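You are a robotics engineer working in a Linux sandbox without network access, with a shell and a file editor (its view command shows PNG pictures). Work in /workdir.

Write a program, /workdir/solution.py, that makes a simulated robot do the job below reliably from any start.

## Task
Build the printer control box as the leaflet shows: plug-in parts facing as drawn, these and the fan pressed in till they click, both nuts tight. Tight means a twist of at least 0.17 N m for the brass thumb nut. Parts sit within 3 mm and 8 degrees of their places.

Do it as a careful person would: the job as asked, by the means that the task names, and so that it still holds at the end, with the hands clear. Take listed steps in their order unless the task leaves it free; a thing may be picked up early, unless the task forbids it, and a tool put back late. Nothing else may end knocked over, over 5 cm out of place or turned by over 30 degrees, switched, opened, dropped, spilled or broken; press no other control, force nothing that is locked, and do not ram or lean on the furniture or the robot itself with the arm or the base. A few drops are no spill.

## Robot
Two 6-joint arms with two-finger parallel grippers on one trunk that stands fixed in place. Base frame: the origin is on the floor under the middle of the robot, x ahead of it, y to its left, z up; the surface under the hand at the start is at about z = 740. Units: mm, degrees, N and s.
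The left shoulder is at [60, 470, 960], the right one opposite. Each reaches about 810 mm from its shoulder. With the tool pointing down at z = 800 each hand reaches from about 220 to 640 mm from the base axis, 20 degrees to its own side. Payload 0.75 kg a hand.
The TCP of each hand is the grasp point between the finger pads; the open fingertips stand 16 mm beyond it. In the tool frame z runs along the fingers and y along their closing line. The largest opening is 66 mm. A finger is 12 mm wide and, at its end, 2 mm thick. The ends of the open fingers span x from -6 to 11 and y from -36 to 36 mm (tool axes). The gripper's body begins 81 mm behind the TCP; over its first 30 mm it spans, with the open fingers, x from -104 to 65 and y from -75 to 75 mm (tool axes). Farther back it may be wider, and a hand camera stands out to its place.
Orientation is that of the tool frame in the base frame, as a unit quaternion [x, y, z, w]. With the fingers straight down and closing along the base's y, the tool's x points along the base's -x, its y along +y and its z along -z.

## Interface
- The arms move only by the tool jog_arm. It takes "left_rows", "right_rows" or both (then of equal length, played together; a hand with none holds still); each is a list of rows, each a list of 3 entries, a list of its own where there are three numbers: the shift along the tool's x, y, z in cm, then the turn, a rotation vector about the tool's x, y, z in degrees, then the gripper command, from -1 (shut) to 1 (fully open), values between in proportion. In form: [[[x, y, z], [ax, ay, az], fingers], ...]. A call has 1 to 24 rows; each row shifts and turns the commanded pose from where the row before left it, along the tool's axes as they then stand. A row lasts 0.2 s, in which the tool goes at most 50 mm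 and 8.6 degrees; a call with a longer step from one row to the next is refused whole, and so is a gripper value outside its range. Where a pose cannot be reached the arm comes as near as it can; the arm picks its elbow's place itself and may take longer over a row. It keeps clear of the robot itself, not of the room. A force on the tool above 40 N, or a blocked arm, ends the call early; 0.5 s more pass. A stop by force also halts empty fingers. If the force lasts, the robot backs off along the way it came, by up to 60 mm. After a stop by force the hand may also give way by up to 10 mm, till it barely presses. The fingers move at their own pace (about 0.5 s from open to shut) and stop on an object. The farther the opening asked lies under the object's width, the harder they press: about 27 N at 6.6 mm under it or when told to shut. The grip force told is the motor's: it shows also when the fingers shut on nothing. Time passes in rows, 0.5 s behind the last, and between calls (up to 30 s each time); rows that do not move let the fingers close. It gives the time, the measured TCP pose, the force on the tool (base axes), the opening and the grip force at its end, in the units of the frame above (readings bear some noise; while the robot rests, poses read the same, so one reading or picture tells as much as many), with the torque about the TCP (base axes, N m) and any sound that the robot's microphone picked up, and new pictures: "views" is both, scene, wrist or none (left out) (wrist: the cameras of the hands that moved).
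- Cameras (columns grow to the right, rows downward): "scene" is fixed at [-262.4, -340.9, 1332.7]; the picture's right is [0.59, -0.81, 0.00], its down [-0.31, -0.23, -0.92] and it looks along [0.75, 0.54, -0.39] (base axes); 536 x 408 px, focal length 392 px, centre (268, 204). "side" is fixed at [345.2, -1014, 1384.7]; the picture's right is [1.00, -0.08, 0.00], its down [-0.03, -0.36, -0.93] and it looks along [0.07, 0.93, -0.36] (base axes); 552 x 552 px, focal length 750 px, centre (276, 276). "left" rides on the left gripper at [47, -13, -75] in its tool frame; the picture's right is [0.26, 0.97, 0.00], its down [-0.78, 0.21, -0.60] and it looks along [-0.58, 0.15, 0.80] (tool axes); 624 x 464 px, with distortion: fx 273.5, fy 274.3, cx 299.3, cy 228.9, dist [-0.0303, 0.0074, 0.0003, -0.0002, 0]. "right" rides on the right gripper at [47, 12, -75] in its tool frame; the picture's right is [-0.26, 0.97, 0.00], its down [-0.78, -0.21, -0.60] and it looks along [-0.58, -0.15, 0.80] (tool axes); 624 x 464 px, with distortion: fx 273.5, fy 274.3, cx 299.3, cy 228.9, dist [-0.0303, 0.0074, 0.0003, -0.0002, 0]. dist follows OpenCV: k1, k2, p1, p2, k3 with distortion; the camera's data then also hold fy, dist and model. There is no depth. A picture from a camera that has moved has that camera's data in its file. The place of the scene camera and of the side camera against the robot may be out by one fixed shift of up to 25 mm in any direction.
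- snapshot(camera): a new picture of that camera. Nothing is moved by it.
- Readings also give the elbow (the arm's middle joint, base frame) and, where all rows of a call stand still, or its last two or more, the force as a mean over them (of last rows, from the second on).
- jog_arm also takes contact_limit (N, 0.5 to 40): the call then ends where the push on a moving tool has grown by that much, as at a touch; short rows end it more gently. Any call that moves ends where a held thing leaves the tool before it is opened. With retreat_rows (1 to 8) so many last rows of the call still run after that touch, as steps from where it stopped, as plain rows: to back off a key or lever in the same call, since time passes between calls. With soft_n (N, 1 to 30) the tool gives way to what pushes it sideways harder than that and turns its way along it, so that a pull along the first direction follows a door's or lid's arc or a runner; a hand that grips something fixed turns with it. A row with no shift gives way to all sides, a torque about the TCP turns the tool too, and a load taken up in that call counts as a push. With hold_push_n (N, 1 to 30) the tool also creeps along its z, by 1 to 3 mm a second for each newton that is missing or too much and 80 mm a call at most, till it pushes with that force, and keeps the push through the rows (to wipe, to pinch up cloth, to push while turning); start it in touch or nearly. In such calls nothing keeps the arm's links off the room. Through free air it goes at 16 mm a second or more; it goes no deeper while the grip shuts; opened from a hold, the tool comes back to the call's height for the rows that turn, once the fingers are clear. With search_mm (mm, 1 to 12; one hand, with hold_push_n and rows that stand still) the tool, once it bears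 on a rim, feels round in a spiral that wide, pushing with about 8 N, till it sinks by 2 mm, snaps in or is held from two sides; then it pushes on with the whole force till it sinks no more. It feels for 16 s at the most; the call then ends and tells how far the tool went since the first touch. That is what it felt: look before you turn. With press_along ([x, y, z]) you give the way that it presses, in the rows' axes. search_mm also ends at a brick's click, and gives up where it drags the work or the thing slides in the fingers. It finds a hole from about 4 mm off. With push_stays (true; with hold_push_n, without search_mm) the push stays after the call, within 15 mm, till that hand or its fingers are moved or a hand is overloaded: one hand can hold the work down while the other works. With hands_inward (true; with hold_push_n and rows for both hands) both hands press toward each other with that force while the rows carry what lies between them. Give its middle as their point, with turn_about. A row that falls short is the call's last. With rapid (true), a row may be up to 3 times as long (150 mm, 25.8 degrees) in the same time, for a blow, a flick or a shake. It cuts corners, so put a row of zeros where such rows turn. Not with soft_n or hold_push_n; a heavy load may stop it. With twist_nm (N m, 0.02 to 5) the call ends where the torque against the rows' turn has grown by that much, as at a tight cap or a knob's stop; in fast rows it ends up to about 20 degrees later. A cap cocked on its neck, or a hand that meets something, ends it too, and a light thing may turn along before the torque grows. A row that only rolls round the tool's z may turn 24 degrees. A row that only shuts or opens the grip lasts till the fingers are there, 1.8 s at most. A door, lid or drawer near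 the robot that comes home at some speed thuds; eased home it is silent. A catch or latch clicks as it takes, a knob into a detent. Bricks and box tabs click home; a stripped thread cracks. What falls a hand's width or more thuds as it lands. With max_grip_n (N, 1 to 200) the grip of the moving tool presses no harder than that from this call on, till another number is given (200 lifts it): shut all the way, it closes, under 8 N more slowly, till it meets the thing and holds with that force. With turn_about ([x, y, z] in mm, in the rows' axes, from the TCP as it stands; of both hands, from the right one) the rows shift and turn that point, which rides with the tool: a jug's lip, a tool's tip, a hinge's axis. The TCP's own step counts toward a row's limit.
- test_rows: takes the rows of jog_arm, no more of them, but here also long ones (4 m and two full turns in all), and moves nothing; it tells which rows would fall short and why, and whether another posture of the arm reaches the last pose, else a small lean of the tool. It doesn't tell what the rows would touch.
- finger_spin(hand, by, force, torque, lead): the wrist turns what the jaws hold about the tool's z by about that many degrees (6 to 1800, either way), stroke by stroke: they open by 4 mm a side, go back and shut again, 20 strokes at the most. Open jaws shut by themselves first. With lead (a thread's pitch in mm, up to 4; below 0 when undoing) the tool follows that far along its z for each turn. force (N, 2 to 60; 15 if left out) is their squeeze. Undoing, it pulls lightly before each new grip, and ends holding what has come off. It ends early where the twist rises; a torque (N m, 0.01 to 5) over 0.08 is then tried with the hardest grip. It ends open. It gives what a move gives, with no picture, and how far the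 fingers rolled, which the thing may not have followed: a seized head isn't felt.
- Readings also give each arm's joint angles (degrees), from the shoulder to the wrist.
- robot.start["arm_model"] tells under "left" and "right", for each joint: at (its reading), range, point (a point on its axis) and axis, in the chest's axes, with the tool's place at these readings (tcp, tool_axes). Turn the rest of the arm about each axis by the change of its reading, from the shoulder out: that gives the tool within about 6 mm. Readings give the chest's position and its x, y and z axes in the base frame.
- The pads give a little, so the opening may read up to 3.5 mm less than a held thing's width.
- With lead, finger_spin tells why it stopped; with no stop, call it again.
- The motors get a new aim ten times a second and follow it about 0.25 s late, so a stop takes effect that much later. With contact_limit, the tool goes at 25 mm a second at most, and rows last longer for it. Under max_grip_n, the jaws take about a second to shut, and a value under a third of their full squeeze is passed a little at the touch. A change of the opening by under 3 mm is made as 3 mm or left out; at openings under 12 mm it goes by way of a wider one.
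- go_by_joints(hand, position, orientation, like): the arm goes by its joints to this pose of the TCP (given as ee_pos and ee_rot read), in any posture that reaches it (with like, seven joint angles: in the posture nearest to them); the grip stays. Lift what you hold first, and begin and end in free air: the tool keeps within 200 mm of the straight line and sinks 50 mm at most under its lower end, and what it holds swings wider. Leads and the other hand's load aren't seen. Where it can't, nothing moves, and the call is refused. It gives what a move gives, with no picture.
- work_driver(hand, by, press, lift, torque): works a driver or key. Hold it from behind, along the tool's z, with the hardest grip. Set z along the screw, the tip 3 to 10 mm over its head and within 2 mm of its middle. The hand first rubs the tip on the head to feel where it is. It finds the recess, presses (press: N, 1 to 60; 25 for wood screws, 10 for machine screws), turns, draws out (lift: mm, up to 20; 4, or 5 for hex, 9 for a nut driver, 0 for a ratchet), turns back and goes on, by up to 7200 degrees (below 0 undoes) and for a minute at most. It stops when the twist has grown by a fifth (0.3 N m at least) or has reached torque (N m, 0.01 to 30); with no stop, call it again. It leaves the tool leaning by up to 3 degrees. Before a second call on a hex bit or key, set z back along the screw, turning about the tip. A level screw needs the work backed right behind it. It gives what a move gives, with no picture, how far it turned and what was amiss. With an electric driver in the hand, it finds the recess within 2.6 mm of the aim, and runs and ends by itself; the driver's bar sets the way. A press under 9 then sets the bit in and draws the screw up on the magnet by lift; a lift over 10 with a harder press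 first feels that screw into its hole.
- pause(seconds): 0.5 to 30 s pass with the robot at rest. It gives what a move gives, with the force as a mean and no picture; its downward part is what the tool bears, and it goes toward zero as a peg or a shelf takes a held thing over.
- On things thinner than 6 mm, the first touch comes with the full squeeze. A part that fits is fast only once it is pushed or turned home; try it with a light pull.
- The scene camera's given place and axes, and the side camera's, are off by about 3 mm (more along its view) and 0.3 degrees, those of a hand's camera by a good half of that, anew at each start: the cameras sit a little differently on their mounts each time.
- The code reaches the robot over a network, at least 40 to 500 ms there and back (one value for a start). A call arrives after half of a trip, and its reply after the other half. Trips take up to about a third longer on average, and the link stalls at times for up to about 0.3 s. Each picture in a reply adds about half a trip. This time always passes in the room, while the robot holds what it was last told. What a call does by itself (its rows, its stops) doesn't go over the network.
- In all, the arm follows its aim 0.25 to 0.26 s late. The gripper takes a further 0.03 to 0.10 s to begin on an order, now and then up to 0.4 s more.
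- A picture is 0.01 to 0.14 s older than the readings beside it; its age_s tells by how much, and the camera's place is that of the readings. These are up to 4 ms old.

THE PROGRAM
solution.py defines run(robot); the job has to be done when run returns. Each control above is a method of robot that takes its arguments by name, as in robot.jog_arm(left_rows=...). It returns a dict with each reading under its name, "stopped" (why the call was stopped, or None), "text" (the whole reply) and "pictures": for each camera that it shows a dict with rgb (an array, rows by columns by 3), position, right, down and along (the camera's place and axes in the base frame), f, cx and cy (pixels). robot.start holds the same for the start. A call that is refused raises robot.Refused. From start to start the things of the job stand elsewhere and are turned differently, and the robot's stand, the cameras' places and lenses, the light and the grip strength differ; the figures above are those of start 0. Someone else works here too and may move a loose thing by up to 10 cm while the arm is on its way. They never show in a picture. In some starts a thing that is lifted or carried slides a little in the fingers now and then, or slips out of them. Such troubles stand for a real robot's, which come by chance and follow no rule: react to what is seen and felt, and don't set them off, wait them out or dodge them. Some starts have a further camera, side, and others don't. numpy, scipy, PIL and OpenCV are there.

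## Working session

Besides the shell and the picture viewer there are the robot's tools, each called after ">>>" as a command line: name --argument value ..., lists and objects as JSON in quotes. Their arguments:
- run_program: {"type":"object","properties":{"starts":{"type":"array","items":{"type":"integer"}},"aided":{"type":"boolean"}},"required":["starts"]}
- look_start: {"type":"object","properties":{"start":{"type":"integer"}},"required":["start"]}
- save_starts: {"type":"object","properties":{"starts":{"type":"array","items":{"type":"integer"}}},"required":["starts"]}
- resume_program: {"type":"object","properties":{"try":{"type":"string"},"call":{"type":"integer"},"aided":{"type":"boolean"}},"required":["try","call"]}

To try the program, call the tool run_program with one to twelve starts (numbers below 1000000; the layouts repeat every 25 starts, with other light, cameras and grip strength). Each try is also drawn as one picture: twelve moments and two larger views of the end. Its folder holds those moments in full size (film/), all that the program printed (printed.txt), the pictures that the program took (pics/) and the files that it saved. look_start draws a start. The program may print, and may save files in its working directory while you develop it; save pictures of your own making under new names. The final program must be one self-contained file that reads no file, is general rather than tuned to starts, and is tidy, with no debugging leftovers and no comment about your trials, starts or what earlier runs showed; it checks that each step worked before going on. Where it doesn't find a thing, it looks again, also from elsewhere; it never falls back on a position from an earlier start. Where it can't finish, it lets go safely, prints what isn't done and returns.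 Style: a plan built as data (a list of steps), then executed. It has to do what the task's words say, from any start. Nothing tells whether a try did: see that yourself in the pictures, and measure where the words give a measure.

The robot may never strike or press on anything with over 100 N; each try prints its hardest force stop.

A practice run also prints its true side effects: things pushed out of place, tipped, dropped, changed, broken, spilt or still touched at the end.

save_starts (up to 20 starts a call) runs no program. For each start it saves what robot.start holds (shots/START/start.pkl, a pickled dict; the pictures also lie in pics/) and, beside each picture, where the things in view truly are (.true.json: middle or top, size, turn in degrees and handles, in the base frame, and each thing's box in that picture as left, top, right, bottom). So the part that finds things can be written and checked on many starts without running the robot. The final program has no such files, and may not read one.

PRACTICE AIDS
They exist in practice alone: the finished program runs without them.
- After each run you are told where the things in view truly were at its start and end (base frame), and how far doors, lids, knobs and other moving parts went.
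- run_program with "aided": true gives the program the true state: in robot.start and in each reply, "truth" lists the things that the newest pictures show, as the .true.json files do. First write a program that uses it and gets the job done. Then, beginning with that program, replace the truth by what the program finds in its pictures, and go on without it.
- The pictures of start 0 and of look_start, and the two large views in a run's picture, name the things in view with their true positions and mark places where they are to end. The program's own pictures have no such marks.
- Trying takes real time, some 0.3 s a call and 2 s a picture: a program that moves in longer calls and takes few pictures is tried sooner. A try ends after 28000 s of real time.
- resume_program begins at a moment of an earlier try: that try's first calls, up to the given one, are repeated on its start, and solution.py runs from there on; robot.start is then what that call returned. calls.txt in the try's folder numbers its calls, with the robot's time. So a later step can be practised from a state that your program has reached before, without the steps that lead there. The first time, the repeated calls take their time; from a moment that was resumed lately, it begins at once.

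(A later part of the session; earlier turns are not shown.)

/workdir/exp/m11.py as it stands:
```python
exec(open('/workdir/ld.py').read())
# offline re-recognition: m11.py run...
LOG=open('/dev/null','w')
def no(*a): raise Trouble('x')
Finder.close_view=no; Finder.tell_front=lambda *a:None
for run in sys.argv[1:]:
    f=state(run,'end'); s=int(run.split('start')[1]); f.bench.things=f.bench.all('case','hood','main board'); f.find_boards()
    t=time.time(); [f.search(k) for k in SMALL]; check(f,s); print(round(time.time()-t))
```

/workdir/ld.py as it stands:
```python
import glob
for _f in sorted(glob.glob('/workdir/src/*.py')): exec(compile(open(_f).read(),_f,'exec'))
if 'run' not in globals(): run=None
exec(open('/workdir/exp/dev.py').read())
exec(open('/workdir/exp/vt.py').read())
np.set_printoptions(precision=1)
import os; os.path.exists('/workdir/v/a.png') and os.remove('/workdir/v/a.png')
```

```bash
cd /workdir && cat src/h_finder.py
```

```text
# ---------------------------------------------------------------- finding the things

CELL = 4.0
GROUND = np.dstack(np.meshgrid(np.arange(160, 900, CELL), np.arange(-640, 700, CELL), indexing="ij"))
DRIFT = spread(1.5, 0.5)
LYING_FLAT = spread((1e3, 1e3, 0.3), (0.1, 0.1, 1e3))

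# Big things: their main colour (None: any but the bench's), and the usual heights of that colour and of their origin.
BIG = {"case": ("black", 8, 0), "main board": ("circuit", 17, 17.6), "hood": ("grey", 35, 8),
       "module board": (None, 8, 0), "hood board": (None, 8, 0)}
# Small parts: how many there are and the colours they are spotted by.
SMALL = {"driver": (4, ("blue", "purple")), "blue fuse": (1, ("blue",)), "red fuse": (1, ("red",)),
         "fan": (1, ("black",)), "nut": (2, ("brass",)), "green plug": (1, ("green",)),
         "orange plug": (1, ("orange",)), "radio": (1, ("black",))}
LOOK_ALIKES = [("blue", "purple"), ("red", "orange", "brass"), ("green", "circuit"), ("black", "circuit", "purple", "blue")]
# The turns about its own z after which a part looks and fits the same.
SYMMETRY = {"red fuse": 180, "blue fuse": 180, "fan": 90, "nut": 30, "hood": 180}
# The wire holes or shield that mark a front: places across it, its y, the mark's height and that of a plain strip.
MARKS = {"green plug": ((-7.6, -2.5, 2.5, 7.6), -6, 13.8, 18.6), "orange plug": ((-2.5, 2.5), -6, 13.8, 18.6),
         "radio": ((-4, 0, 4), -2, 15, 24)}
SIDES_DOWN = [pose(), turn(x=180), turn(x=90), turn(y=90), turn(x=-90), turn(y=-90)]


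def ground_map(views, layers, height):
    """One layer of each view laid on a level and averaged, steep views counting most; and where any view sees."""
    points = np.dstack([GROUND, np.full(GROUND.shape[:2], BENCH + height)])
    total = weights = 0
    for view, layer in zip(views, layers):
        pixels = view.pixels(points)
        weight = view.shows(pixels) * unit(points - view.camera[:3, 3])[..., 2] ** 8
        total, weights = total + weight * sample(layer.astype(np.float32), pixels), weights + weight
    return total / (weights + 1e-6), weights > 0.003


def peaks(score, count, apart):
    """The cells with the highest scores, each this far from the others."""
    score, cells = score.copy(), []
    for _ in range(count):
        cells.append(np.unravel_index(score.argmax(), score.shape))
        score[norm(GROUND - GROUND[cells[-1]]) < apart] = -np.inf
    return cells


def rectangles(kind, views, front, near, count):
    """The likeliest poses of a big thing: where its colour fills its outline and ends there."""
    colour, height, level = BIG[kind]
    chance, seen = ground_map(views, [view.chance[..., COLOUR[colour or "wood"]] for view in views], height)
    if not colour:
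        chance = np.clip(1.2 - 2 * chance, -0.2, 1)
    evidence = ((chance - 0.4) * seen * (GROUND[..., 0] > front)).astype(np.float32)
    spots = CELL * (np.indices((91, 91)).transpose(1, 2, 0) - 45)
    yaws, scores = np.arange(-180, 0, 5), []
    for yaw in yaws:
        outside = (np.abs(spots @ turn(z=yaw)[:2, :2]) - SHAPES[kind].half[:2]).max(-1)
        scores.append(cv2.filter2D(evidence, -1, np.select([outside < 0, outside < 24], [1.0, -1.0])))
    best, turns = np.where(near, np.max(scores, axis=0), -1e9), yaws[np.argmax(scores, axis=0)]
    return [shift(*GROUND[cell], BENCH + level) @ turn(z=turns[cell]) for cell in peaks(best, count, 45)]


def fit_views(shape, T, covariance, views, reaches=(6, 4, 3, 2, 2)):
    """Fits a shape to several pictures in turn; the last one has the most say."""
    fits = []
    for view in views:
        fits.append(view.fit(shape, T, covariance + DRIFT, reaches))
        T, covariance = fits[-1].T, fits[-1].covariance
    return Fit(T, covariance, *np.mean([(fit.edges, fit.colours, fit.area) for fit in fits], axis=0))


def calibrate(hands, sightings):
    """Finds each joint's hidden offset and the things' poses so that all sightings agree."""
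    unknowns = hands + list(dict.fromkeys(thing for _, thing, _ in sightings))
    slots = {one: 6 * k + np.arange(6) for k, one in enumerate(unknowns)}
    for round_ in range(10):
        knowledge, pull = np.eye(6 * len(unknowns)) * 1e-4, np.zeros(6 * len(unknowns))
        terms = [(slots[hand], np.eye(6), -hand.offsets, spread((0.7, 0.7, 1), 2.2)) for hand in hands]
        for thing in unknowns[len(hands):]:
            miss = gap(thing.T, levelled(thing.T, BENCH + BIG[thing.kind][2]))
            if thing.kind == "case" or (len(sightings) > 5 and norm(miss[3:]) < 1.3 and abs(miss[2]) < 5.5):
                terms.append((slots[thing], np.eye(6), miss, LYING_FLAT))
        for shot, thing, fit in sightings:
            chain, q = shot.hand.chain, shot.reading + shot.hand.offsets
            seen = fit.moved(chain.forward(q))
            miss, covariance = gap(seen.T, thing.T), 4 * seen.covariance + spread(0.7, 0.25)
            doubt = 1 + (round_ > 1) * miss @ np.linalg.solve(covariance, miss) / 12
            terms.append((np.r_[slots[shot.hand], slots[thing]], np.c_[chain.jacobian(q, fit.T[:3, 3]), -np.eye(6)],
                          miss, covariance * doubt))
        for slot, J, miss, covariance in terms:
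            knowledge[np.ix_(slot, slot)] += J.T @ np.linalg.solve(covariance, J)
            pull[slot] += J.T @ np.linalg.solve(covariance, miss)
        step = np.linalg.solve(knowledge, pull)
        for hand in hands:
            hand.offsets = hand.offsets + step[slots[hand]]
        for thing in unknowns[len(hands):]:
            thing.T = nudge(thing.T, step[slots[thing]])


def levelled(T, height):
    return shift(T[0, 3], T[1, 3], height) @ turn(z=heading(T[:3, 0]))


def mark_evidence(kind, T, views):
    """Above zero where the pictures show a part's mark on the face that T makes its front, below where not."""
    across, y, mark, plain = MARKS[kind]
    evidence = 0.0
    for view in views:
        pixels = view.pixels(carry(T, [[(x, y, z) for x in across] for z in (mark, plain)]))
        facing = -T[:3, 1] @ unit(view.camera[:3, 3] - carry(T, (0, y, mark)))
        if facing > 0.25 and view.shows(pixels).all():
            ratio = np.divide(*sample(view.image, pixels).max(2).mean(1) + 10)
            evidence += facing * np.clip(4 * (ratio - 1.3) if kind == "radio" else 5 * (0.75 - ratio), -1, 1)
    return evidence


class Finder:
    """Looks over the bench with the hand cameras and enters what it finds."""

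    def __init__(self, bench, hands):
        self.bench, self.hands = bench, hands
        self.shots = []

    def views(self, shots):
        return [shot.hand.view(shot) for shot in shots]

    def call(self, hand):
        """Gets the other hand out of this one's way."""
        for other in self.hands:
            if other is not hand:
                other.park()
        return hand

    def nearest_hand(self, point):
        return self.call(min(self.hands, key=lambda hand: norm(point - hand.chain.shoulder)))

    def sweep(self, twist=0):
        """Pictures of the whole working area from high above."""
        shots = []
        for hand in self.hands:
            side = np.sign(hand.chain.shoulder[1])
            self.call(hand).jaws = FULL_OPENING
            for x, y, yaw in ((300, 400, -70), (440, 420, 15), (550, 400, -20), (540, 230, 20),
                              (440, 230, -25), (430, 70, -10), (310, 120, -90)):
                hand.move(shift(x, side * y, BENCH + 200) @ turn(z=side * (yaw + twist)) @ DOWN)
                shots.append(hand.shoot())
        return shots

    def survey(self):
        for hand in self.hands:
            hand.step(shift(z=4) @ hand.tool)
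        self.shots = self.sweep()
        for hand in self.hands:
            images = [shot.image for shot in self.shots if shot.hand is hand]
            hand.camera.balance(images)
            hand.camera.calibrate(images, FULL_OPENING)
        self.find_front()
        self.guess_big_things()
        self.bench.obstacles.append(obstacle(box("black", (0, 1000), 1400, (0, BENCH + 50))[1]))
        sightings = []
        for hand in self.hands[::-1]:
            near = min(self.bench.all("main board", "hood"), key=lambda thing: norm(thing.middle - hand.chain.shoulder))
            for thing, count in ((near, 6), (self.bench.one("case"), 3)):
                self.sight(self.call(hand), thing, count, sightings)
        self.bench.obstacles.pop()
        self.find_front()
        self.find_boards()
        self.find_obstacles()

    def find_front(self):
        views = self.views(self.shots)
        wood, seen = ground_map(views, [view.chance[..., COLOUR["wood"]] for view in views], 0)
        step = np.convolve(((wood - 0.5) * seen).sum(1) / (seen.sum(1) + 20), np.repeat([1, -1], 6), "same")
        self.bench.front = GROUND[np.argmax(step[:len(step) // 2]), 0, 0] - CELL / 2

    def guess_big_things(self):
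        views = self.views(self.shots)
        for kind in ("main board", "hood", "case"):
            guesses = rectangles(kind, views, self.bench.front + 20, True, 1)
            self.bench.things.append(Thing(kind, guesses[0]))
            log('guess', kind, brief(guesses[0]))  # dev
        self.find_obstacles()

    def find_obstacles(self):
        """Whatever else covers a good patch of the bench is taken to be tall."""
        views = self.views(self.shots)
        bare, seen = ground_map(views, [view.chance[..., [COLOUR["wood"], COLOUR["fibre"]]].sum(-1) for view in views], 0)
        foreign = seen & (bare < 0.65) & (GROUND[..., 0] > self.bench.front + 60) & ~self.surroundings(45)
        foreign &= np.abs(GROUND[..., 1] - self.bench.one("case").T[1, 3]) < 560
        count, labels = cv2.connectedComponents(cv2.morphologyEx(foreign.astype(np.uint8), cv2.MORPH_OPEN, np.ones((15, 15))))
        del self.bench.obstacles[1:]
        for label in range(1, count):
            corners = cv2.approxPolyDP(cv2.convexHull(GROUND[labels == label].astype(np.float32)), 4, True)[:, 0]
            self.bench.obstacles.append(obstacle([(x + rise / 2, y, BENCH + rise) for x, y in corners for rise in (0, 280)]))
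            log('obstacle', corners.min(0), corners.max(0))  # dev

    def surroundings(self, margin):
        """The cells of the bench that lie under the big things or this near to them."""
        covered = np.any([thing.covers(GROUND, margin) for thing in self.bench.all(*BIG)], axis=0)
        return covered & (GROUND[..., 0] > self.bench.front + 6)

    def locate(self, thing, view, within):
        """The best fit in one picture of a big thing that may lie this far from where it is entered."""
        near = norm(GROUND - thing.T[:2, 3]) < within
        starts = [thing.T] + [T @ turn(z=flip) for T in rectangles(thing.kind, [view], self.bench.front, near, 1) for flip in (0, 180)]
        fits = [view.fit(thing.shape, T @ shift(z=rise), spread(15, 5), (16, 12, 8, 5, 3, 2, 2))
                for T in starts for rise in (0, 12)]
        return max(fits, key=lambda fit: fit.merit * fit.edges * (1 + 0.04 * fit.T[:3, 0] @ thing.T[:3, 0]))

    def sight(self, hand, thing, count, sightings):
        """Looks at a big thing in unlike postures, which shows where it is and how the joints are off."""
        postures, found = [], 0
        for _ in range(2 * count):
            poses, directions = hand.viewpoints(thing.middle, 230)
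            joints = hand.chain.solve(poses) / (15, 15, 20, 25, 25, 70)
            novelty = np.min([norm(joints - q) for q in postures], axis=0) if postures else 10 * directions[:, 2]
            probe = hand.view(self.shots[0]._replace(opening=FULL_OPENING))
            shares = np.array([probe.share(thing.shape, probe.camera @ inverse(T @ hand.camera.mount) @ thing.T) for T in poses])
            shot = hand.shoot_from(poses, 30 * np.maximum(0.92 - shares, 0) + 10 * (directions[:, 2] < 0.72) - novelty)
            postures.append(hand.joints / (15, 15, 20, 25, 25, 70))
            self.shots.append(shot)
            fit = self.locate(thing, hand.view(shot), 130)
            log('sight', hand.name, thing.kind, fit.edges, fit.colours, gap(thing.T, fit.T))  # dev
            if fit.edges > 0.5 and fit.colours > 0.5:
                if norm(gap(thing.T, fit.T)) > 25 + 25 * (found < 2):
                    sightings[:] = [one for one in sightings if one[1] is not thing]
                    thing.T = fit.T
                sightings.append((shot, thing, fit.moved(inverse(hand.tool))))
                calibrate(self.hands, sightings)
                found += 1
                if found == count:
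                    return
        if not found:
            raise Trouble("the %s was not found" % thing.kind)

    def find_boards(self):
        """Finds the two flat boards that the parts were laid out on."""
        whole = [view.past(self.bench.all("case")) for view in self.views(self.shots)]
        views = [view.past(self.bench.things) for view in whole]
        for kind, load in (("module board", "main board"), ("hood board", "hood")):
            fits = []
            for T in rectangles(kind, whole, self.bench.front, norm(GROUND - self.bench.one(load).T[:2, 3]) < 150, 3):
                best = sorted(views, key=lambda view: view.share(SHAPES[kind], T) / norm(gap(view.camera, T)[:3]))[-5:]
                fits += [fit_views(SHAPES[kind], T @ turn(z=flip), spread((8, 8, 0), (0, 0, 4)), best, (10, 6, 3, 2, 2))
                         for flip in (0, 180)]
            log(kind, np.array([100 * f.edges * f.colours for f in fits]))  # dev
            best = max(fits, key=lambda fit: fit.edges * fit.colours * (1 + 0.07 * fit.T[0, 1]))
            self.bench.things.append(Thing(kind, levelled(best.T, BENCH)))

    def vents(self):
        return [Thing("vents", self.bench.one("hood").T)]

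    def candidates(self, kind):
        """Places where the part's colour shows and no known thing accounts for it, the likeliest first."""
        keys = [COLOUR[key] for key in SMALL[kind][1]]
        alike = [COLOUR[name] for name in next(names for names in LOOK_ALIKES if SMALL[kind][1][0] in names)]
        views, layers = self.views(self.shots), []
        for view in views:
            known = view.backdrop(self.bench.things + self.vents())[1]
            layers.append(view.chance[..., keys].max(-1) * ~widen(np.isin(known, keys), 4)
                          * np.where(widen(np.isin(known, alike), 4), 0.4, 1))
        heights = np.maximum(self.bench.level(GROUND) - BENCH, 6) + 7
        chance, size = ground_map(views, layers, heights)[0], SHAPES[kind].half.max() / CELL
        score = cv2.GaussianBlur(chance, (0, 0), size / 2) - 1.5 * cv2.GaussianBlur(chance, (0, 0), 2 * size)
        points = np.c_[GROUND.reshape(-1, 2), np.full(score.size, BENCH + 5)]
        score *= (self.bench.room(points, self.bench.things, 0) > 20).reshape(score.shape)
        score *= 0.5 * self.surroundings(60) + 0.5 * self.surroundings(150)
        return [np.r_[GROUND[cell], BENCH + heights[cell]] for cell in peaks(score, 8, 22) if score[cell] > 0.05]

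    def close_views(self, point):
        """Two near pictures of a place from unlike directions; those at hand are used again."""
        views, sides = [], []
        for shot in self.shots[::-1]:
            camera = shot.hand.chain.forward(shot.reading + shot.hand.offsets) @ shot.hand.camera.mount
            side = camera[:3, 3] - point
            if len(views) < 2 and norm(side) < 185 and angle(side, UP) < 45 and all(angle(side, s) > 30 for s in sides):
                view = shot.hand.view(shot)
                if view.shows(view.pixels(point + box("black", 40, 40, 20)[1])).all():
                    views.append(view)
                    sides.append(side)
        while len(views) < 2:
            views.append(self.close_view(point, sides))
            sides.append(views[-1].camera[:3, 3] - point)
        return views

    def close_view(self, point, sides, distance=155):
        """A new picture of a place, slantwise and from another direction than these."""
        hand = self.nearest_hand(point)
        poses, directions = hand.viewpoints(point, distance)
        alike = sum(np.maximum(45 - angle(directions, side), 0) for side in sides)
        self.shots.append(hand.shoot_from(poses, hand.travel(poses) + np.abs(angle(directions, UP) - 30) / 4
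                                          + alike / 3 + 10 * self.blocked(point, directions)))
        return hand.view(self.shots[-1])

    def blocked(self, point, directions):
        return np.any([self.bench.room(point + reach * directions) < 8 for reach in (28, 42)], axis=0)

    def recognise(self, kind, point, views):
        """The best fit of a small part near a point, whichever way it lies."""
        shape, keys = SHAPES[kind], [COLOUR[key] for key in SMALL[kind][1]]
        known = [thing for thing in self.bench.all(*SMALL) if norm(thing.middle - point) < 70]
        views = [view.past(known, 1).past(self.bench.all(*BIG) + self.vents(), 2, keys) for view in views]
        point = self.colour_middle(keys, point, views, shape.half.max() + 4)
        anchor = np.concatenate([face for face, colour in zip(shape.faces, shape.colours) if colour in keys]).mean(0)
        level, best = self.bench.level(point), []
        for tilt, favour in ((3, 1.15), (15, 1)):
            fits = []
            for side, yaw in itertools.product(SIDES_DOWN[:{360: 6, 180: 4}.get(SYMMETRY.get(kind, 360), 3)], range(0, 360, 30)):
                T = turn(z=yaw) @ side @ pose(-anchor)
                height = level - carry(T, shape.corners)[:, 2].min() if tilt < 5 else point[2]
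                T = pose(views[0].on_level(views[0].pixels(point), height)) @ T
                fits.append((views[0].fit(shape, T, spread((4, 4, 2), (tilt, tilt, 15)), (10, 6, 4)), side))
            fits.sort(key=lambda one: -one[0].merit)
            for fit, side in fits[:12]:
                fit = fit_views(shape, fit.T, spread(2, (tilt, tilt, 12)), views[::-1])
                fit = fit_views(shape, fit.T, spread(1, (tilt / 2, tilt / 2, 6)), views, (4, 3, 2, 2))
                best.append((fit.merit * favour * (1.1 if side[2, 2] == 1 else 1), fit))
        return max(best, key=lambda one: one[0])[1]

    @staticmethod
    def colour_middle(keys, point, views, radius):
        """Where the lines of sight through the middles of the coloured patches near a point meet."""
        for _ in range(4):
            knowledge, pull = np.eye(3) * 0.02, point * 0.02
            for view in views:
                rows, columns = np.nonzero((view.chance[..., keys].max(-1) > 0.5) & ~view.hidden)
                rays = unit(view.lens.rays[rows, columns] @ view.camera[:3, :3].T)
                rays = rays[norm(np.cross(rays, point - view.camera[:3, 3])) < radius]
                if len(rays):
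                    across = np.eye(3) - np.outer(*[unit(rays.mean(0))] * 2)
                    knowledge, pull = knowledge + across, pull + across @ view.camera[:3, 3]
            point = np.linalg.solve(knowledge, pull)
        return point

    def search(self, kind):
        """Enters the missing parts of this kind that the pictures at hand lead to; tells whether all are there."""
        count, keys = SMALL[kind]
        for point in self.candidates(kind) if len(self.bench.all(kind)) < count else []:
            if any(norm(thing.middle - point) < 13 for thing in self.bench.all(*SMALL)):
                continue
            try:
                views = self.close_views(point)
            except Trouble:
                continue
            rivals = [other for other in SMALL if other == kind or keys[0] == SMALL[other][1][0] == "blue"]
            fits = {other: self.recognise(other, point, views) for other in rivals}
            found, fit = max(fits.items(), key=lambda item: item[1].merit)
            log('search', kind, point, [(k, round(float(f.edges), 2), round(float(f.colours), 2), int(f.merit)) for k, f in fits.items()])  # dev
            halo = views[-1].past(self.bench.all("case", "main board", *SMALL)).halo(SHAPES[found], fit.T, [COLOUR[key] for key in keys])
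            overlap = -self.bench.room(carry(fit.T, SHAPES[found].points), floor=0).min()
            log('   halo', halo, overlap)  # dev
            if fit.edges - halo > 0.3 and fit.colours > 0.55 and overlap < 6 and len(self.bench.all(found)) < SMALL[found][0]:
                self.bench.things.append(Thing(found, fit.T))
                if found in MARKS:
                    self.tell_front(self.bench.things[-1])
                self.settle(self.bench.things[-1])
            if len(self.bench.all(kind)) == count:
                break
        return len(self.bench.all(kind)) == count

    def settle(self, thing):
        """Enters a part at the height where it just touches what it lies on."""
        level = self.bench.level(thing.middle)
        if abs(thing.bottom - level) < 4:
            thing.T = shift(z=level - thing.bottom) @ thing.T
        elif thing.bottom < BENCH + 4:
            thing.T = shift(z=BENCH - thing.bottom) @ thing.T

    def find_parts(self, *needed):
        """Enters the small parts that are missing, with new sweeps while any of these kinds is."""
        for twist in (None, 12, -15):
            if twist or not self.shots:
                self.shots = self.sweep(twist or 0)
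            if not [kind for kind in SMALL if not self.search(kind) and kind in needed]:
                break

    def find_again(self, thing):
        """Looks for a thing that is not where it was entered: first round that place, then everywhere."""
        point = np.r_[thing.middle[:2], self.bench.level(thing.middle) + 15]
        self.shots = []
        if thing.kind in BIG:
            return self.follow_big(thing)
        self.bench.things.remove(thing)
        self.close_view(point, [self.close_view(point, [], 230).camera[:3, 3] - point], 230)
        self.find_parts(thing.kind)

    def follow_big(self, thing):
        sides = []
        for distance in (260, 320, 260, 320):
            view = self.close_view(thing.middle, sides, distance)
            sides.append(view.camera[:3, 3] - thing.middle)
            fit = self.locate(thing, view, 160)
            if fit.edges > 0.5 and fit.colours > 0.5:
                moved, thing.T = norm(gap(thing.T, fit.T)), fit.T
                if moved < 10:
                    return
        raise Trouble("the %s was not found again" % thing.kind)

    def tell_front(self, thing):
        """Turns the entry of a plug or the radio so that its front is where pictures show its mark."""
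        turns = [turn(z=yaw) for yaw in range(0, 360, 90 if thing.kind == "orange plug" else 180)]
        views = []
        for _ in range(4):
            hand = self.nearest_hand(thing.middle)
            poses, directions = hand.viewpoints(thing.middle, 150)
            evidence = np.array([mark_evidence(thing.kind, thing.T @ one, views) for one in turns])
            fronts = np.array([-(thing.T @ one)[:3, 1] for one in turns])
            unseen = (np.abs(evidence) < 0.3) & (fronts[:, 2] > -0.55)
            if np.diff(np.sort(evidence))[-1] > 0.35 and not (unseen.any() and evidence.max() < 0.35):
                break
            news = np.clip(directions @ fronts[unseen if unseen.any() else fronts[:, 2] > -0.55].T, 0.25, 0.65).sum(1)
            self.shots.append(hand.shoot_from(poses, hand.travel(poses) - 30 * news + 10 * self.blocked(thing.middle, directions)))
            view = hand.view(self.shots[-1])
            seen = view.fit(thing.shape, thing.T, spread(2.5, 3))
            view.camera = thing.T @ inverse(seen.T) @ view.camera
            views.append(view)
        evidence = [mark_evidence(thing.kind, thing.T @ one, views) for one in turns]
        log('front', thing.kind, np.array(evidence) * 10, len(views))  # dev
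        thing.T = thing.T @ turns[np.argmax(evidence)]
```

```bash
cd /workdir && export OMP_NUM_THREADS=1 OPENBLAS_NUM_THREADS=1 && sed -i "s#^LOG=.*#LOG=sys.stdout if os.environ.get('V') else open('/dev/null','w')#; s/state(run,'end')/state(run,'end' if run<'011' else 1)/" exp/m11.py && (V=1 timeout 500 python3 exp/m11.py 010_start4 2>&1 | cut -c1-150 | head -30) & (cd /workdir; sleep 2; export OMP_NUM_THREADS=1 OPENBLAS_NUM_THREADS=1; timeout 550 python3 exp/m11.py 020_start0 020_start3 020_start6 2>&1); wait
```

```text
#0 module board [50. 25.5 8.1 6.5 5.1 4.8]
#0 hood board [52.6 59.9 8.4 13. 8.7 8.9]
#0 search driver [388. 404. 755.] [('driver', 0.68, 0.89, 714), ('blue fuse', 0.43, 0.83, 279)]
#0 halo 0.00 0.96
#0 search driver [420. 348. 755.] [('driver', 0.25, 0.5, 153), ('blue fuse', 0.72, 0.71, 548)]
#0 halo 0.00 2.85
#0 search driver [332. 380. 753.] [('driver', 0.66, 0.75, 578), ('blue fuse', 0.32, 0.43, 43)]
#0 halo 0.00 -10.47
#0 search driver [368. -160. 755.] [('driver', 0.2, 0.58, 157), ('blue fuse', 0.22, 0.3, -37)]
#0 halo 0.04 -0.47
#0 search driver [452. 192. 753.] [('driver', 0.13, 0.56, 122), ('blue fuse', 0.11, 0.12, -44)]
#0 halo 0.00 5.29
#0 search red fuse [356. 272. 753.] [('red fuse', 0.85, 0.81, 822)]
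#0 halo 0.00 -3.23
#0 search fan [352. -156. 755.] [('fan', 0.8, 0.92, 3822)]
#0 halo 0.00 3.34
#0 search nut [364. -200. 755.] [('nut', 0.92, 0.89, 1456)]
#0 halo 0.00 2.23
#0 search nut [364. -88. 755.] [('nut', 0.87, 0.89, 932)]
#0 halo 0.01 3.08
#0 search green plug [396. -8. 753.] [('green plug', 0.84, 0.93, 1056)]
#0 halo 0.00 2.55
#0 search orange plug [328. -104. 753.] [('orange plug', 0.73, 0.93, 675)]
#0 halo 0.00 -6.38
#0 search radio [348. 432. 755.] [('radio', 0.31, 0.58, 205)]
#0 halo 0.06 -3.98
#0 search radio [368. 324. 755.] [('radio', 0.31, 0.7, 402)]
#0 halo 0.07 3.78
#0 search radio [404. 272. 755.] [('radio', 0.4, 0.62, 178)]
#0 halo 0.06 4.00
0 front 226.0 main b -4,3,0 y0 t0 | hood 0,3,0 y0 t0 | driver -4,3,0 y2 t0 | driver -4,3,0 y-1 t0 | driver -2,3,1 y0 t-3 | driver -3,3,0 y1 t2 | red fu -3,4,0 y142 t-0 | blue f -4,3,0 y-61 t1 | green  -1,3,0 y0 t1 | orange 0,3,0 y-51 t1 | radio 29,198,-11 y11 t94 | fan -1,1,0 y180 t0 | nut -1,2,0 y89 t0 | nut 1,3,0 y90 t1 | hood b -1,3,0 y-0 t0 | case -2,3,0 y0 t0 | module -4,4,0 y-0 t0
48
3 front 322.0 main b -6,2,0 y0 t1 | hood -5,0,0 y0 t0 | driver -6,1,1 y-0 t1 | driver -6,2,0 y4 t1 | driver -6,2,0 y-0 t-0 | driver -5,1,0 y-4 t1 | red fu -5,1,0 y126 t-1 | blue f -7,2,0 y-101 t-1 | green  -6,1,0 y0 t0 | orange -4,1,0 y-81 t-0 | radio -5,1,0 y0 t1 | fan -6,0,1 y-180 t-1 | nut -5,1,0 y119 t0 | nut -5,2,5 y151 t179 | hood b -6,0,0 y0 t0 | module -5,3,0 y1 t0 | case -4,1,0 y0 t0
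46
6 front 326.0 main b -2,2,0 y0 t0 | hood -2,0,0 y0 t0 | driver -2,1,0 y-1 t0 | driver -2,2,0 y4 t0 | driver -3,1,0 y-3 t1 | driver -3,3,-1 y-0 t0 | red fu -1,1,0 y-157 t-1 | blue f -1,2,0 y152 t-3 | green  -2,1,0 y-0 t1 | orange -2,1,0 y-18 t1 | radio -4,2,-2 y180 t86 | fan 5,-29,0 y180 t0 | nut -2,0,0 y0 t-0 | nut -2,1,0 y90 t1 | module -1,2,0 y-0 t0 | case -2,1,0 y0 t0 | hood b -2,-1,0 y0 t0
47
```

```bash
cd /workdir && cat src/c_models.py; grep -h "radio" runs/020_start{0,3,6}/log.txt | grep -v -E "way|STEP" | cut -c1-130 | head -30
```

```text
# ---------------------------------------------------------------- the things of the job
# Each thing has its origin in the middle of its underside (the main board: of its upper face),
# x to the right as drawn in the leaflet, y to the back and z up.

PEGS = [(-64, 44), (64, 14), (-64, -44), (64, -44)]
POSTS = [(-83, 0), (83, 0)]
SOCKET_DEPTH = 6.0
SOCKETS = {  # colour, x, y, pocket along x, pocket along y
    "X": ("black", -42, 32, 8.6, 18.6), "Y": ("black", -14, 32, 8.6, 18.6),
    "Z": ("black", 14, 32, 8.6, 18.6), "E": ("black", 42, 32, 8.6, 18.6),
    "RADIO": ("black", -45, 0, 18.6, 5.0),
    "10A": ("red", -48, -32, 4.4, 15.6), "15A": ("blue", -24, -32, 4.4, 15.6),
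    "POWER": ("green", 8, -34, 19.6, 8.6), "HEAT": ("orange", 42, -34, 10.6, 8.6),
}


def board_solids():
    solids = [box("circuit", 140, 100, (-1.6, 0)), box("grey", 26, 14, (0, 20)), box("black", (30, 44), 14, (0, 1)),
              box("grey", (-70, -58), (-24, -12), (0, 7))]
    solids += [prism("grey", 57, y, (0, 9), 3.4) for y in (-8.5, -20.5)]
    solids += [prism("black", x, y, (0, 0.05), 2.75, 8) for x, y in PEGS]
    for colour, x, y, length, width in SOCKETS.values():
        solids += frame(colour, x, y, (0, SOCKET_DEPTH), length, width, 2)
    return solids


def case_solids():
    solids = [box("black", 184, 109, (0, 6))] + frame("black", 0, 0, (0, 16), 184, 109, 3)
    for x, y in POSTS:
        solids += [prism("black", x, y, (6, 46), 6), prism("grey", x, y, (46, 58), 3)]
    for x, y in PEGS:
        solids += [prism("brass", x, y, (6, 12), 4.5, 6), prism("grey", x, y, (12, 19), 2, 6)]
    return solids


def hood_solids():
    solids = [box("grey", 190, 115, (0, 33)), prism("black", 0, 0, (33, 33.05), 17.5, 16)]
    solids += frame("grey", 0, 0, (33, 42), 40.6, 40.6, 3)
    return solids + [prism("black", x, y, (33, 33.05), 3.7) for x, y in POSTS]


def module_board_solids():
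    solids = [box("fibre", 250, 200, (0, 8))] + [box("grey", (x - 2, x + 2), (0, 80), (8, 16)) for x in (-45, 45)]
    for k, pocket in enumerate([(9.5, 19.5)] * 4 + [(5, 16.5)] * 2 + [(19.5, 6)]):
        solids += frame("grey", 33.5 * k - 99, -61, (8, 12.5), *pocket, 2)
    return solids


def hood_board_solids():
    return ([box("fibre", 250, 200, (0, 8))] + [prism("grey", x, -66, (8, 14), 2.5, 6) for x in (58, 104)]
            + frame("grey", -95, -66, (8, 14), 20.5, 9.5, 2) + frame("grey", -51, -66, (8, 14), 11.5, 9.5, 2))


def foot(colour, length, width, height):
    """The block of a plug-in part that goes into the socket, bevelled below."""
    return colour, np.r_[box(colour, length, width, (0.8, height))[1], box(colour, length - 1.2, width - 1.2, [0])[1]]


def fuse_solids(colour):
    blades = [box("steel", 4.1, sorted((s * 1.9, s * 7)), (0.8, 8)) for s in (-1, 1)]
    return [foot(colour, 4, 15, 8), box(colour, 5, 19, (8, 19))] + blades


def plug_solids(colour, length, poles):
    solids = [foot(colour, length - 2, 8, 8), box(colour, length, 12, (8, 21))]
    for x in 5.08 * (np.arange(poles) - (poles - 1) / 2):
        solids += [prism("grey", x, 0, (21, 21.1), 1.8, 8), box("black", (x - 1.7, x + 1.7), (-6.1, -6), (11.3, 16.3))]
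    return solids


def fan_solids():
    dots = [prism("grey", x, y, (20, 20.1), 2, 8) for x in (-16, 16) for y in (-16, 16)]
    return [box("black", 40, 40, (0, 20)), prism("grey", 0, 0, (20, 20.1), 7.1, 16)] + dots


SHAPES = {
    "module board": Shape(module_board_solids(), 3.0),
    "hood board": Shape(hood_board_solids(), 3.0),
    "case": Shape(case_solids(), 2.0),
    "main board": Shape(board_solids(), 2.0),
    "hood": Shape(hood_solids(), 2.0),
    "vents": Shape([box("black", x, y, (33, 33.1)) for x in ((-70, -30), (30, 70)) for y in ((-46, -22), (22, 46))], 20.0),
    "driver": Shape([foot("black", 8, 18, 9), box("purple", 15, 21, (9, 10.6)), box("blue", 13.3, (-4, 9.5), (10.6, 21)),
                     prism("grey", 0, -7.4, (10.6, 11.2), 1.9, 8)], sunk=SOCKET_DEPTH),
    "radio": Shape([foot("black", 18, 4.4, 8), box("black", 21, 1.7, (8, 28)),
                    box("steel", 13.6, (-3.4, -0.85), (9.5, 20))], sunk=SOCKET_DEPTH),
    "red fuse": Shape(fuse_solids("red"), sunk=SOCKET_DEPTH),
    "blue fuse": Shape(fuse_solids("blue"), sunk=SOCKET_DEPTH),
    "green plug": Shape(plug_solids("green", 21, 4), sunk=SOCKET_DEPTH),
    "orange plug": Shape(plug_solids("orange", 12, 2), sunk=SOCKET_DEPTH),
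    "nut": Shape([prism("brass", 0, 0, (0, 4), 7), prism("brass", 0, 0, (4, 14), 12),
                  prism("black", 0, 0, (-0.05, 14.05), 3.25)]),
    "fan": Shape(fan_solids(), 1.5),
}

# A finger in the tool's frame, y counted from its gripping face.
FINGER_TIP = np.array([3.9, 0.0, 16.6])
FINGER_EDGES = [((-1, 0.05, 16.6), (8.8, 0.1, 16.6), 8), ((-1, 0.05, 16.6), (-21.4, 5.7, -40), 16),
                ((8.8, 2.1, 16.6), (14.1, 13.9, -10), 16)]
FINGER_HULLS = [
    np.array([(-1, 0, 16.6), (8.8, 0, 16.6), (-1, 2.1, 16.6), (8.8, 2.1, 16.6),
              (-21.4, 5.7, -40), (-21.4, 27, -40), (20, 5.7, -40), (20, 27, -40)]),
    np.array([(16.7 + 10 * np.cos(a), y, -48 + 10 * np.sin(a)) for a in np.arange(12) * np.pi / 6 for y in (5, 28)]),
    box("black", (-22, 23), (5.7, 28), (-66, -40))[1],
]
#188 search radio [352. 328. 755.] [('radio', 0.41, 0.64, 190)]
#191 front radio [6.4 0. ] 1
#185 search radio [568. 356. 764.8] [('radio', 0.38, 0.69, 498)]
#188 search radio [460. 216. 755.] [('radio', 0.53, 0.75, 442)]
#195 front radio [7. -6.7] 2
#749 see radio 0.64 0.88 [1. 1.6 -1.3 1.2 3.5 1.7]
#753 see radio 0.60 0.89 [-0.3 0.1 1.2 -0.1 0.5 -0.3]
#775 entered radio [0. 0.] -1.40 left [0.8 -0.1 6.6] true [0.6 0. 5.4] yaw1 tilt1 case[401, 62]-90
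#787 entered radio [1. 0.] -1.02 left [1.8 -0.2 6.9] true [0.6 0. 5.4] yaw1 tilt1 case[401, 62]-90
#800 entered radio [-1. 0.] -1.69 left [-0.4 -0.3 7.4] true [-1.4 0. 6.4] yaw1 tilt1 case[400, 63]-90
#812 entered radio [0. 0.9] -0.15 left [0.6 -1. 6.1] true [0.4 0. 4.4] yaw0 tilt1 case[399, 62]-89
#825 entered radio [0. -0.9] 1.35 left [0.5 -0.4 4.7] true [0.2 0. 4.4] yaw0 tilt1 case[398, 64]-88
#846 see radio 0.73 0.92 [-3.2 -0. -1. -2.6 -14.1 2.1]
#858 search radio [460. 212. 755.] [('radio', 0.52, 0.82, 589)]
#865 front radio [5.7 -6.6] 2
#874 see radio 0.78 0.93 [-0.1 -1.3 -0.1 -0.3 -0.4 0.8]
#879 see radio 0.88 0.93 [-0.1 -0.1 -0. 0.3 0.2 0. ]
#905 entered radio [0. 0.] -0.53 left [0.7 -0.9 6.2] true [-0.8 0. 5.4] yaw0 tilt1 case[398, 64]-88
#916 entered radio [1. 0.] -3.45 left [2. -0.3 9.5] true [-2. 0.1 8.4] yaw-1 tilt9 case[395, 65]-87
#928 entered radio [-1. 0.] 3.64 left [-0.7 -0.1 2.3] true [-5. 0.1 1.4] yaw-1 tilt9 case[395, 65]-87
#941 confirm radio 0.18 0.78 [1. 0.7 -3.7 0.7 -13.6 -0.8] true [-6. -0.9 -5.6] yaw0 tilt68 case[395, 65]-87
#953 search radio [392. 64. 760.9] [('radio', 0.49, 0.62, 429)]
#959 search radio [464. 280. 755.] [('radio', 0.34, 0.46, 79)]
#962 search radio [468. 344. 755.] [('radio', 0.29, 0.38, 24)]
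#968 search radio [568. 356. 755.] [('radio', 0.33, 0.54, 152)]
#968 search radio [540. 356. 755.] [('radio', 0.23, 0.48, 90)]
#971 search radio [468. 248. 755.] [('radio', 0.51, 0.4, 39)]
#978 search radio [460. -136. 755.] [('radio', 0.29, 0.42, 24)]
#978 search radio [460. -100. 755.] [('radio', 0.36, 0.53, 116)]
#1030 search radio [392. 64. 760.9] [('radio', 0.46, 0.66, 334)]
```

```bash
cd /workdir && cat src/b_vision.py | sed -n 1,332p
```

```text
# ---------------------------------------------------------------- pictures and shapes

# Each material's spread of tint and its colours from shade to glare, with the bench balanced to BENCH_COLOUR.
BENCH_COLOUR = np.array([190.0, 155.0, 110.0])
PALETTE = {
    "wood": (0.02, "50381f 805f3d 9c7b50 b49060 b8966b c09f76 caac85 dcc098"),
    "fibre": (0.02, "44301e 63462d 7a5e44 815f41 8b6a4b 9d7852 a9845d b8956f"),
    "black": (0.03, "090807 101710 1d150f 1e1b19 1c2019 332f2c 383028 45403b 534f4b 6b665e 737373 908d8e"),
    "grey": (0.025, "6b5e50 837360 8d8b8f be9f91 baab96 bdb09f b8b0aa 9a9488 dcd0c0 f5ecdd"),
    "blue": (0.06, "0b131e 0a1931 0c2232 222837 162e51 283e61 2d548d 465c80 4775ac 7798ba 2c62b4 a0c0e8"),
    "purple": (0.07, "2c1830 38184c 523565 6a5376 5f2d8c"),
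    "red": (0.06, "53140e 461910 ae2c23 a3372d 994136 c83028 d87068"),
    "green": (0.042, "294521 323f1f 46874a 4c844b 658a58 60945c 4ca856 80c084"),
    "circuit": (0.04, "182c1a 26502f 315938 3a553a 496045 6b7c63 3c7448"),
    "orange": (0.055, "4f1f08 76330c 6f3719 a1501f b16030 dc7430 e89058"),
    "brass": (0.04, "3d2b0f 583a14 6e420f 7a5925 98701c ae8639 c8a352 e9cc84 fbe6a0 fff6c0"),
}
COLOUR = {name: k for k, name in enumerate([*PALETTE, "steel"])}


def colour_table():
    """For every colour, in steps of four levels: the chance of each material. Steel may mirror anything."""
    def features(rgb, width):
        r, g, b = np.log(rgb + 20.0).T
        return np.c_[(r - g) / width, (b - g) / width, (r + g + b) / 0.55].astype(np.float32)

    densities = []
    for width, codes in PALETTE.values():
        grid = features(np.indices((64, 64, 64)).reshape(3, -1).T * 4 + 2, width)
        swatches = features(np.reshape(list(bytes.fromhex(codes)), (-1, 3)), width)
        densities.append(np.mean([(1 + norm(grid - one) ** 2 / 6) ** -4.5 for one in swatches], axis=0) / width ** 2)
    densities = np.array(densities).T
    shares = densities * [0.4 if name in ("wood", "fibre") else 0.05 for name in PALETTE]
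    chances = densities / (densities + shares.sum(1, keepdims=True) - shares + 1e-3)
    steel = np.maximum(chances[:, COLOUR["grey"]], 0.6 - 0.4 * chances[:, COLOUR["black"]])
    return np.c_[chances, steel].astype(np.float32)


CHANCES = colour_table()


class Shape:
    """A thing made of convex solids, each given as (colour, corner points); a nest may hide it below `sunk`."""

    def __init__(self, solids, spacing=1.0, sunk=-np.inf):
        self.sunk = sunk
        self.solids = solids  # dev
        self.faces, self.first_faces, normals, colours, edges = [], [], [], [], {}
        for number, (colour, corners) in enumerate(solids):
            self.first_faces.append(len(self.faces))
            planes = ConvexHull(corners).equations
            for plane in planes[np.unique(np.round(planes, 4) + 0.0, axis=0, return_index=True)[1]]:
                ring = np.flatnonzero(np.abs(corners @ plane[:3] + plane[3]) < 0.02)
                spokes = corners[ring] - corners[ring].mean(0)
                ring = ring[np.argsort(np.arctan2(spokes @ np.cross(plane[:3], spokes[0]), spokes @ spokes[0]))]
                for a, b in zip(ring, np.roll(ring, -1)):
                    edge = edges.setdefault((number, min(a, b), max(a, b)), [corners[a], corners[b]])
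                    edge.append(len(self.faces))
                self.faces.append(corners[ring])
                normals.append(plane[:3])
                colours.append(COLOUR[colour])
        self.normals, self.colours = np.array(normals), np.array(colours)
        self.anchors = np.array([face[0] for face in self.faces])
        self.corners = np.concatenate(self.faces)
        self.starts = np.cumsum([0] + [len(face) for face in self.faces])
        points, tangents, sides = [], [], []
        for a, b, *pair in edges.values():
            count = int(round(norm(b - a) / spacing))
            for k in range(count):
                points.append(a + (b - a) * (k + 0.5) / count)
                tangents.append(unit(b - a))
                sides.append((pair[0], pair[-1]))
        self.points, self.tangents, self.sides = np.array(points), np.array(tangents), np.array(sides)
        self.middle = (self.corners.min(0) + self.corners.max(0)) / 2
        self.half = np.ptp(self.corners, axis=0) / 2

    def distance(self, points, far):
        """How far at least each point is from the shape (below zero: inside), up to `far`."""
        distances = np.full(len(points), float(far))
        near = np.flatnonzero((np.abs(points - self.middle) < self.half + far).all(1))
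        if len(near):
            heights = self.normals @ points[near].T - np.sum(self.normals * self.anchors, axis=1)[:, None]
            distances[near] = np.min([faces.max(0) for faces in np.split(heights, self.first_faces[1:])], axis=0)
        return np.minimum(distances, far)


def box(colour, x, y, z):
    """A block from its three ranges; a single number is a width about zero."""
    spans = [(-s / 2, s / 2) if np.isscalar(s) else s for s in (x, y, z)]
    return colour, np.array(list(itertools.product(*spans)), float)


def prism(colour, x, y, z, radius, sides=12):
    angles = 2 * np.pi * np.arange(sides) / sides
    return colour, np.array([(x + radius * np.cos(a), y + radius * np.sin(a), h) for a in angles for h in z])


def frame(colour, x, y, z, length, width, wall):
    """Four walls round a pocket of this length and width."""
    a, b = length / 2, width / 2
    return ([box(colour, sorted((x + s * a, x + s * (a + wall))), (y - b - wall, y + b + wall), z) for s in (-1, 1)]
            + [box(colour, (x - a, x + a), sorted((y + s * b, y + s * (b + wall))), z) for s in (-1, 1)])


class Lens:
    def __init__(self, picture):
        self.height, self.width = picture["rgb"].shape[:2]
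        self.focal = np.array([picture["f"], picture.get("fy", picture["f"])])
        self.centre = np.array([picture["cx"], picture["cy"]])
        matrix = np.array([[self.focal[0], 0, self.centre[0]], [0, self.focal[1], self.centre[1]], [0, 0, 1]])
        self.maps = cv2.initUndistortRectifyMap(matrix, np.array(picture.get("dist", np.zeros(5)), float), None,
                                                matrix, (self.width, self.height), cv2.CV_32FC1)
        self.rays = self.ray(np.dstack(np.meshgrid(np.arange(self.width), np.arange(self.height)))).astype(np.float32)

    def straighten(self, rgb):
        return cv2.remap(rgb, *self.maps, cv2.INTER_CUBIC, borderMode=cv2.BORDER_REPLICATE)

    def project(self, points):
        return points[..., :2] / np.maximum(points[..., 2:], 5.0) * self.focal + self.centre

    def ray(self, pixels):
        flat = (np.asarray(pixels) - self.centre) / self.focal
        return np.concatenate([flat, np.ones_like(flat[..., :1])], axis=-1)

    def render(self, shape, T):
        """Nearness (1 / depth) and face number (-1 for none) at each pixel; T is in the camera's frame."""
        nearness = np.zeros((self.height, self.width), np.float32)
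        faces = np.full(nearness.shape, -1, np.int16)
        pixels = self.project(carry(T, shape.corners))
        normals = shape.normals @ T[:3, :3].T
        offsets = np.sum(normals * carry(T, shape.anchors), axis=1)
        low = np.maximum(np.floor(np.minimum.reduceat(pixels, shape.starts[:-1])), 0).astype(int)
        high = np.minimum(np.maximum.reduceat(pixels, shape.starts[:-1]) + 2, (self.width, self.height)).astype(int)
        for k in np.flatnonzero((offsets < -0.5) & (high > low).all(1)):
            window = np.s_[low[k, 1]:high[k, 1], low[k, 0]:high[k, 0]]
            inside = np.zeros(faces[window].shape, np.uint8)
            ring = pixels[shape.starts[k]:shape.starts[k + 1]] - low[k]
            cv2.fillConvexPoly(inside, np.round(ring * 16).astype(np.int32), 1, shift=4)
            near = self.rays[window] @ (normals[k] / offsets[k]).astype(np.float32)
            front = (inside > 0) & (near > nearness[window])
            nearness[window][front] = near[front]
            faces[window][front] = k
        return nearness, faces


def sample(image, pixels, mode=cv2.INTER_LINEAR):
    pixels = np.asarray(pixels, np.float32)
    return cv2.remap(image, pixels[..., 0], pixels[..., 1], mode, borderMode=cv2.BORDER_REPLICATE)


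def widen(mask, by):
    return cv2.dilate(mask.astype(np.uint8), cv2.getStructuringElement(cv2.MORPH_ELLIPSE, (2 * by + 1,) * 2)) > 0


def spread(position, rotation):
    """A pose covariance from standard deviations, each one number or three."""
    return np.diag(np.r_[np.ones(3) * position, np.ones(3) * rotation] ** 2)


def turned(covariance, T):
    both = np.kron(np.eye(2), T[:3, :3])
    return both @ covariance @ both.T


def about(covariance, pivot):
    """The covariance of a pose whose turns go about a point this far from its origin."""
    lever = np.eye(6)
    lever[:3, 3:] = np.radians(np.cross(np.eye(3), pivot))
    return lever @ covariance @ lever.T


class Fit:
    """A pose, its covariance, and how well the picture bears it out."""

    def __init__(self, T, covariance, edges=0.0, colours=0.0, area=0):
        self.T, self.covariance = T, covariance
        self.edges, self.colours, self.area = edges, colours, area

    def moved(self, by):
        return Fit(by @ self.T, turned(self.covariance, by), self.edges, self.colours, self.area)

    @property
    def merit(self):
        return (self.colours - 0.35) * self.area * (0.3 + self.edges)


class View:
    """One picture of a hand camera. Poses go in and out in the frame that `camera` is given in."""

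    def __init__(self, lens, rgb, camera, hidden):
        self.lens, self.camera, self.hidden = lens, camera, hidden
        self.aloft = False
        self.image = cv2.GaussianBlur(rgb.astype(np.float32), (0, 0), 0.6)
        level = np.clip(self.image / 4, 0, 63).astype(np.int32)
        self.chance = CHANCES[level @ np.array([64 * 64, 64, 1], np.int32)]

    def pixels(self, points):
        return self.lens.project(carry(inverse(self.camera), points))

    def on_level(self, pixels, height):
        rays = self.lens.ray(pixels) @ self.camera[:3, :3].T
        return self.camera[:3, 3] + rays * (height - self.camera[2, 3]) / np.minimum(rays[..., 2:], -1e-3)

    def shows(self, pixels, margin=3):
        size = np.array([self.lens.width, self.lens.height])
        spots = np.clip(np.round(pixels).astype(int), 0, size - 1)
        return ((pixels > margin) & (pixels < size - 1 - margin)).all(-1) & ~self.hidden[spots[..., 1], spots[..., 0]]

    def backdrop(self, things):
        """The nearness and the material (-1 for none) that these things give each pixel."""
        nearness, colours = np.zeros(self.hidden.shape, np.float32), np.full(self.hidden.shape, -1)
        for thing in things:
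            near, faces = self.lens.render(thing.shape, inverse(self.camera) @ thing.T)
            front = near > nearness
            nearness[front], colours[front] = near[front], thing.shape.colours[faces[front]]
        return nearness, colours

    def past(self, things, margin=3, colours=range(len(COLOUR))):
        """This view without the pixels that these things cover, or cover with these colours."""
        view = copy.copy(self)
        view.hidden = self.hidden | widen(np.isin(self.backdrop(things)[1], colours), margin)
        return view

    def share(self, shape, T):
        """How much of the shape lies in the free part of the picture."""
        return self.shows(self.pixels(carry(T, shape.points))).mean()

    def lowest_shown(self, shape, local):
        """The height in a thing's own frame below which it may be hidden by what it stands in."""
        return shape.sunk if (self.camera @ local)[2, 2] > 0.85 and not self.aloft else -np.inf

    def outline(self, shape, local):
        """The edge points in sight, their pixels and normals, and the faces on their two sides."""
        nearness, faces = self.lens.render(shape, local)
        points = carry(local, shape.points)
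        pixels = self.lens.project(points)
        along = self.lens.project(points + 0.1 * shape.tangents @ local[:3, :3].T) - pixels
        normals = unit(along[:, ::-1] * (1, -1))
        beside = pixels[:, None] + normals[:, None] * [[-1.3], [1.3]]
        flanks = sample(faces, beside, cv2.INTER_NEAREST)
        a, b = flanks.T
        seen = (self.shows(pixels) & (flanks[:, :, None] == shape.sides[:, None]).any((1, 2))
                & (sample(nearness, beside, cv2.INTER_NEAREST).min(1) * (points[:, 2] - 1) < 1)
                & ((np.minimum(a, b) < 0) | (shape.colours[a] != shape.colours[b])
                   | (np.sum(shape.normals[a] * shape.normals[b], axis=1) < 0.8)))
        seen &= shape.points[:, 2] > self.lowest_shown(shape, local)
        return shape.points[seen], pixels[seen], normals[seen], flanks[seen]

    def colour_borders(self, pixels, normals, colours, reach):
        """How far along each normal the first colour gives way to the second (-1: anything else)."""
        steps = np.arange(-reach - 2.5, reach + 3)
        spots = np.round(pixels[:, None] + normals[:, None] * steps[:, None]).astype(int)
        rows, columns = np.clip(spots[..., 1], 0, self.lens.height - 1), np.clip(spots[..., 0], 0, self.lens.width - 1)
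        a, b = (self.chance[rows, columns, side[:, None]] for side in colours.T)
        contrast = np.where(colours[:, :1] < 0, 1 - b, a) - np.where(colours[:, 1:] < 0, 1 - a, b)
        response = np.lib.stride_tricks.sliding_window_view(contrast, 6, axis=1) @ (np.array([1, 2, 2, -2, -2, -1]) / 10)
        offsets = np.arange(-reach, reach + 1)
        best = np.argmax(response * np.exp(-0.5 * (offsets / reach) ** 2), axis=1)
        strength = np.clip(2 * response[np.arange(len(best)), best] - 0.3, 0, 1)
        return offsets[best], strength

    def sharp_borders(self, pixels, normals, reach):
        """How far along each normal the nearest clear edge lies, to a fraction of a pixel."""
        steps = np.arange(-reach - 1, reach + 1.1, 0.5)
        profile = sample(self.image, pixels[:, None] + normals[:, None] * steps[:, None])
        profile = profile ** 2 / (2 * profile.mean(1, keepdims=True) + 1)
        slope = norm(profile[:, 2:] - profile[:, :-2])
        before, here, after = slope[:, :-2], slope[:, 1:-1], slope[:, 2:]
        peaks = (here > before) & (here >= after)
        best = np.argmax(peaks * np.minimum(here, 30) * np.exp(-0.5 * (steps[2:-2] / reach) ** 2), axis=1)
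        before, here, after, found = (v[np.arange(len(best)), best] for v in (before, here, after, peaks))
        offsets = steps[2:-2][best] + 0.25 * (before - after) / np.minimum(before - 2 * here + after, -1e-3)
        return offsets * found, np.clip((here - 3) / 8, 0, 1) * found

    def agreement(self, shape, T):
        """The share of the thing's pixels that have the right colour, and their number."""
        local = inverse(self.camera) @ T
        nearness, faces = self.lens.render(shape, local)
        spots = np.nonzero((faces >= 0) & ~self.hidden)
        heights = (self.lens.rays[spots] / nearness[spots][:, None] - local[:3, 3]) @ local[:3, 2]
        chances = self.chance[(*spots, shape.colours[faces[spots]])][heights > self.lowest_shown(shape, local)]
        return chances.sum() / max(len(chances), 1), len(chances)

    def halo(self, shape, T, colours):
        """How much of these colours shows in a band round the thing."""
        inside = self.lens.render(shape, inverse(self.camera) @ T)[1] >= 0
        band = widen(inside, 8) & ~widen(inside, 3) & ~self.hidden
        return self.chance[band][:, colours].max(-1).sum() / (band.sum() + 1)

    def fit(self, shape, T, covariance, reaches=(8, 5, 3, 2, 2), start=None):
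        """Slides the shape onto the picture: first by colours, at two pixels and less by edges."""
        back = inverse(self.camera)
        expected, prior = back @ T, np.linalg.inv(turned(covariance, back))
        local = expected if start is None else back @ start
        for reach in reaches:
            points, pixels, normals, flanks = self.outline(shape, local)
            if len(points) < 12:
                return Fit(T, covariance)
            if reach > 2:
                colours = np.where(flanks < 0, -1, shape.colours[flanks])
                offsets, strength = self.colour_borders(pixels, normals, colours, reach)
            else:
                offsets, strength = self.sharp_borders(pixels, normals, reach)
            targets = pixels + normals * offsets[:, None]
            worth, outward = 12 / np.sqrt(len(points)), (flanks < 0) @ np.array([-1.0, 1.0])
            for round_ in range(4):
                seen = carry(local, points)
                misses = np.sum((targets - self.lens.project(seen)) * normals, axis=1)
                push = normals * self.lens.focal / seen[:, 2:]
                push = np.c_[push, -np.sum(push * seen[:, :2], axis=1) / seen[:, 2]]
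                J = np.c_[push, np.radians(np.cross(seen - local[:3, 3], push))]
                weights = worth * strength / (1 + (misses * (1 + round_) / reach) ** 2)
                # Blur may swell or shrink the whole outline a little, which says nothing of the pose.
                swell = weights * outward
                weighted = J.T * weights - np.outer(J.T @ swell, swell) / (swell @ outward + 12)
                knowledge = weighted @ J + prior
                local = nudge(local, np.linalg.solve(knowledge, weighted @ misses + prior @ gap(local, expected)))
        edges = float(np.mean(strength * (np.abs(misses) < 0.8)))
        return Fit(local, np.linalg.inv(knowledge), edges,
                   *self.agreement(shape, self.camera @ local)).moved(self.camera)

    def fit_closely(self, shape, T, covariance, reaches=(8, 5, 3, 2, 2)):
        """The best of a fit by colours and of some by edges alone, which shade and glare cannot mislead."""
        def score(fit):
            miss = gap(T, fit.T)
            return fit.edges + fit.colours / 2 - miss @ np.linalg.solve(covariance, miss) / 70

        starts = [pose(step * self.camera[:3, 1]) @ T for step in (-2.4, -1.2, 0, 1.2, 2.4)]
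        return max([self.fit(shape, T, covariance, reaches)]
                   + [self.fit(shape, T, covariance, (2, 2, 2), start) for start in starts], key=score)
```

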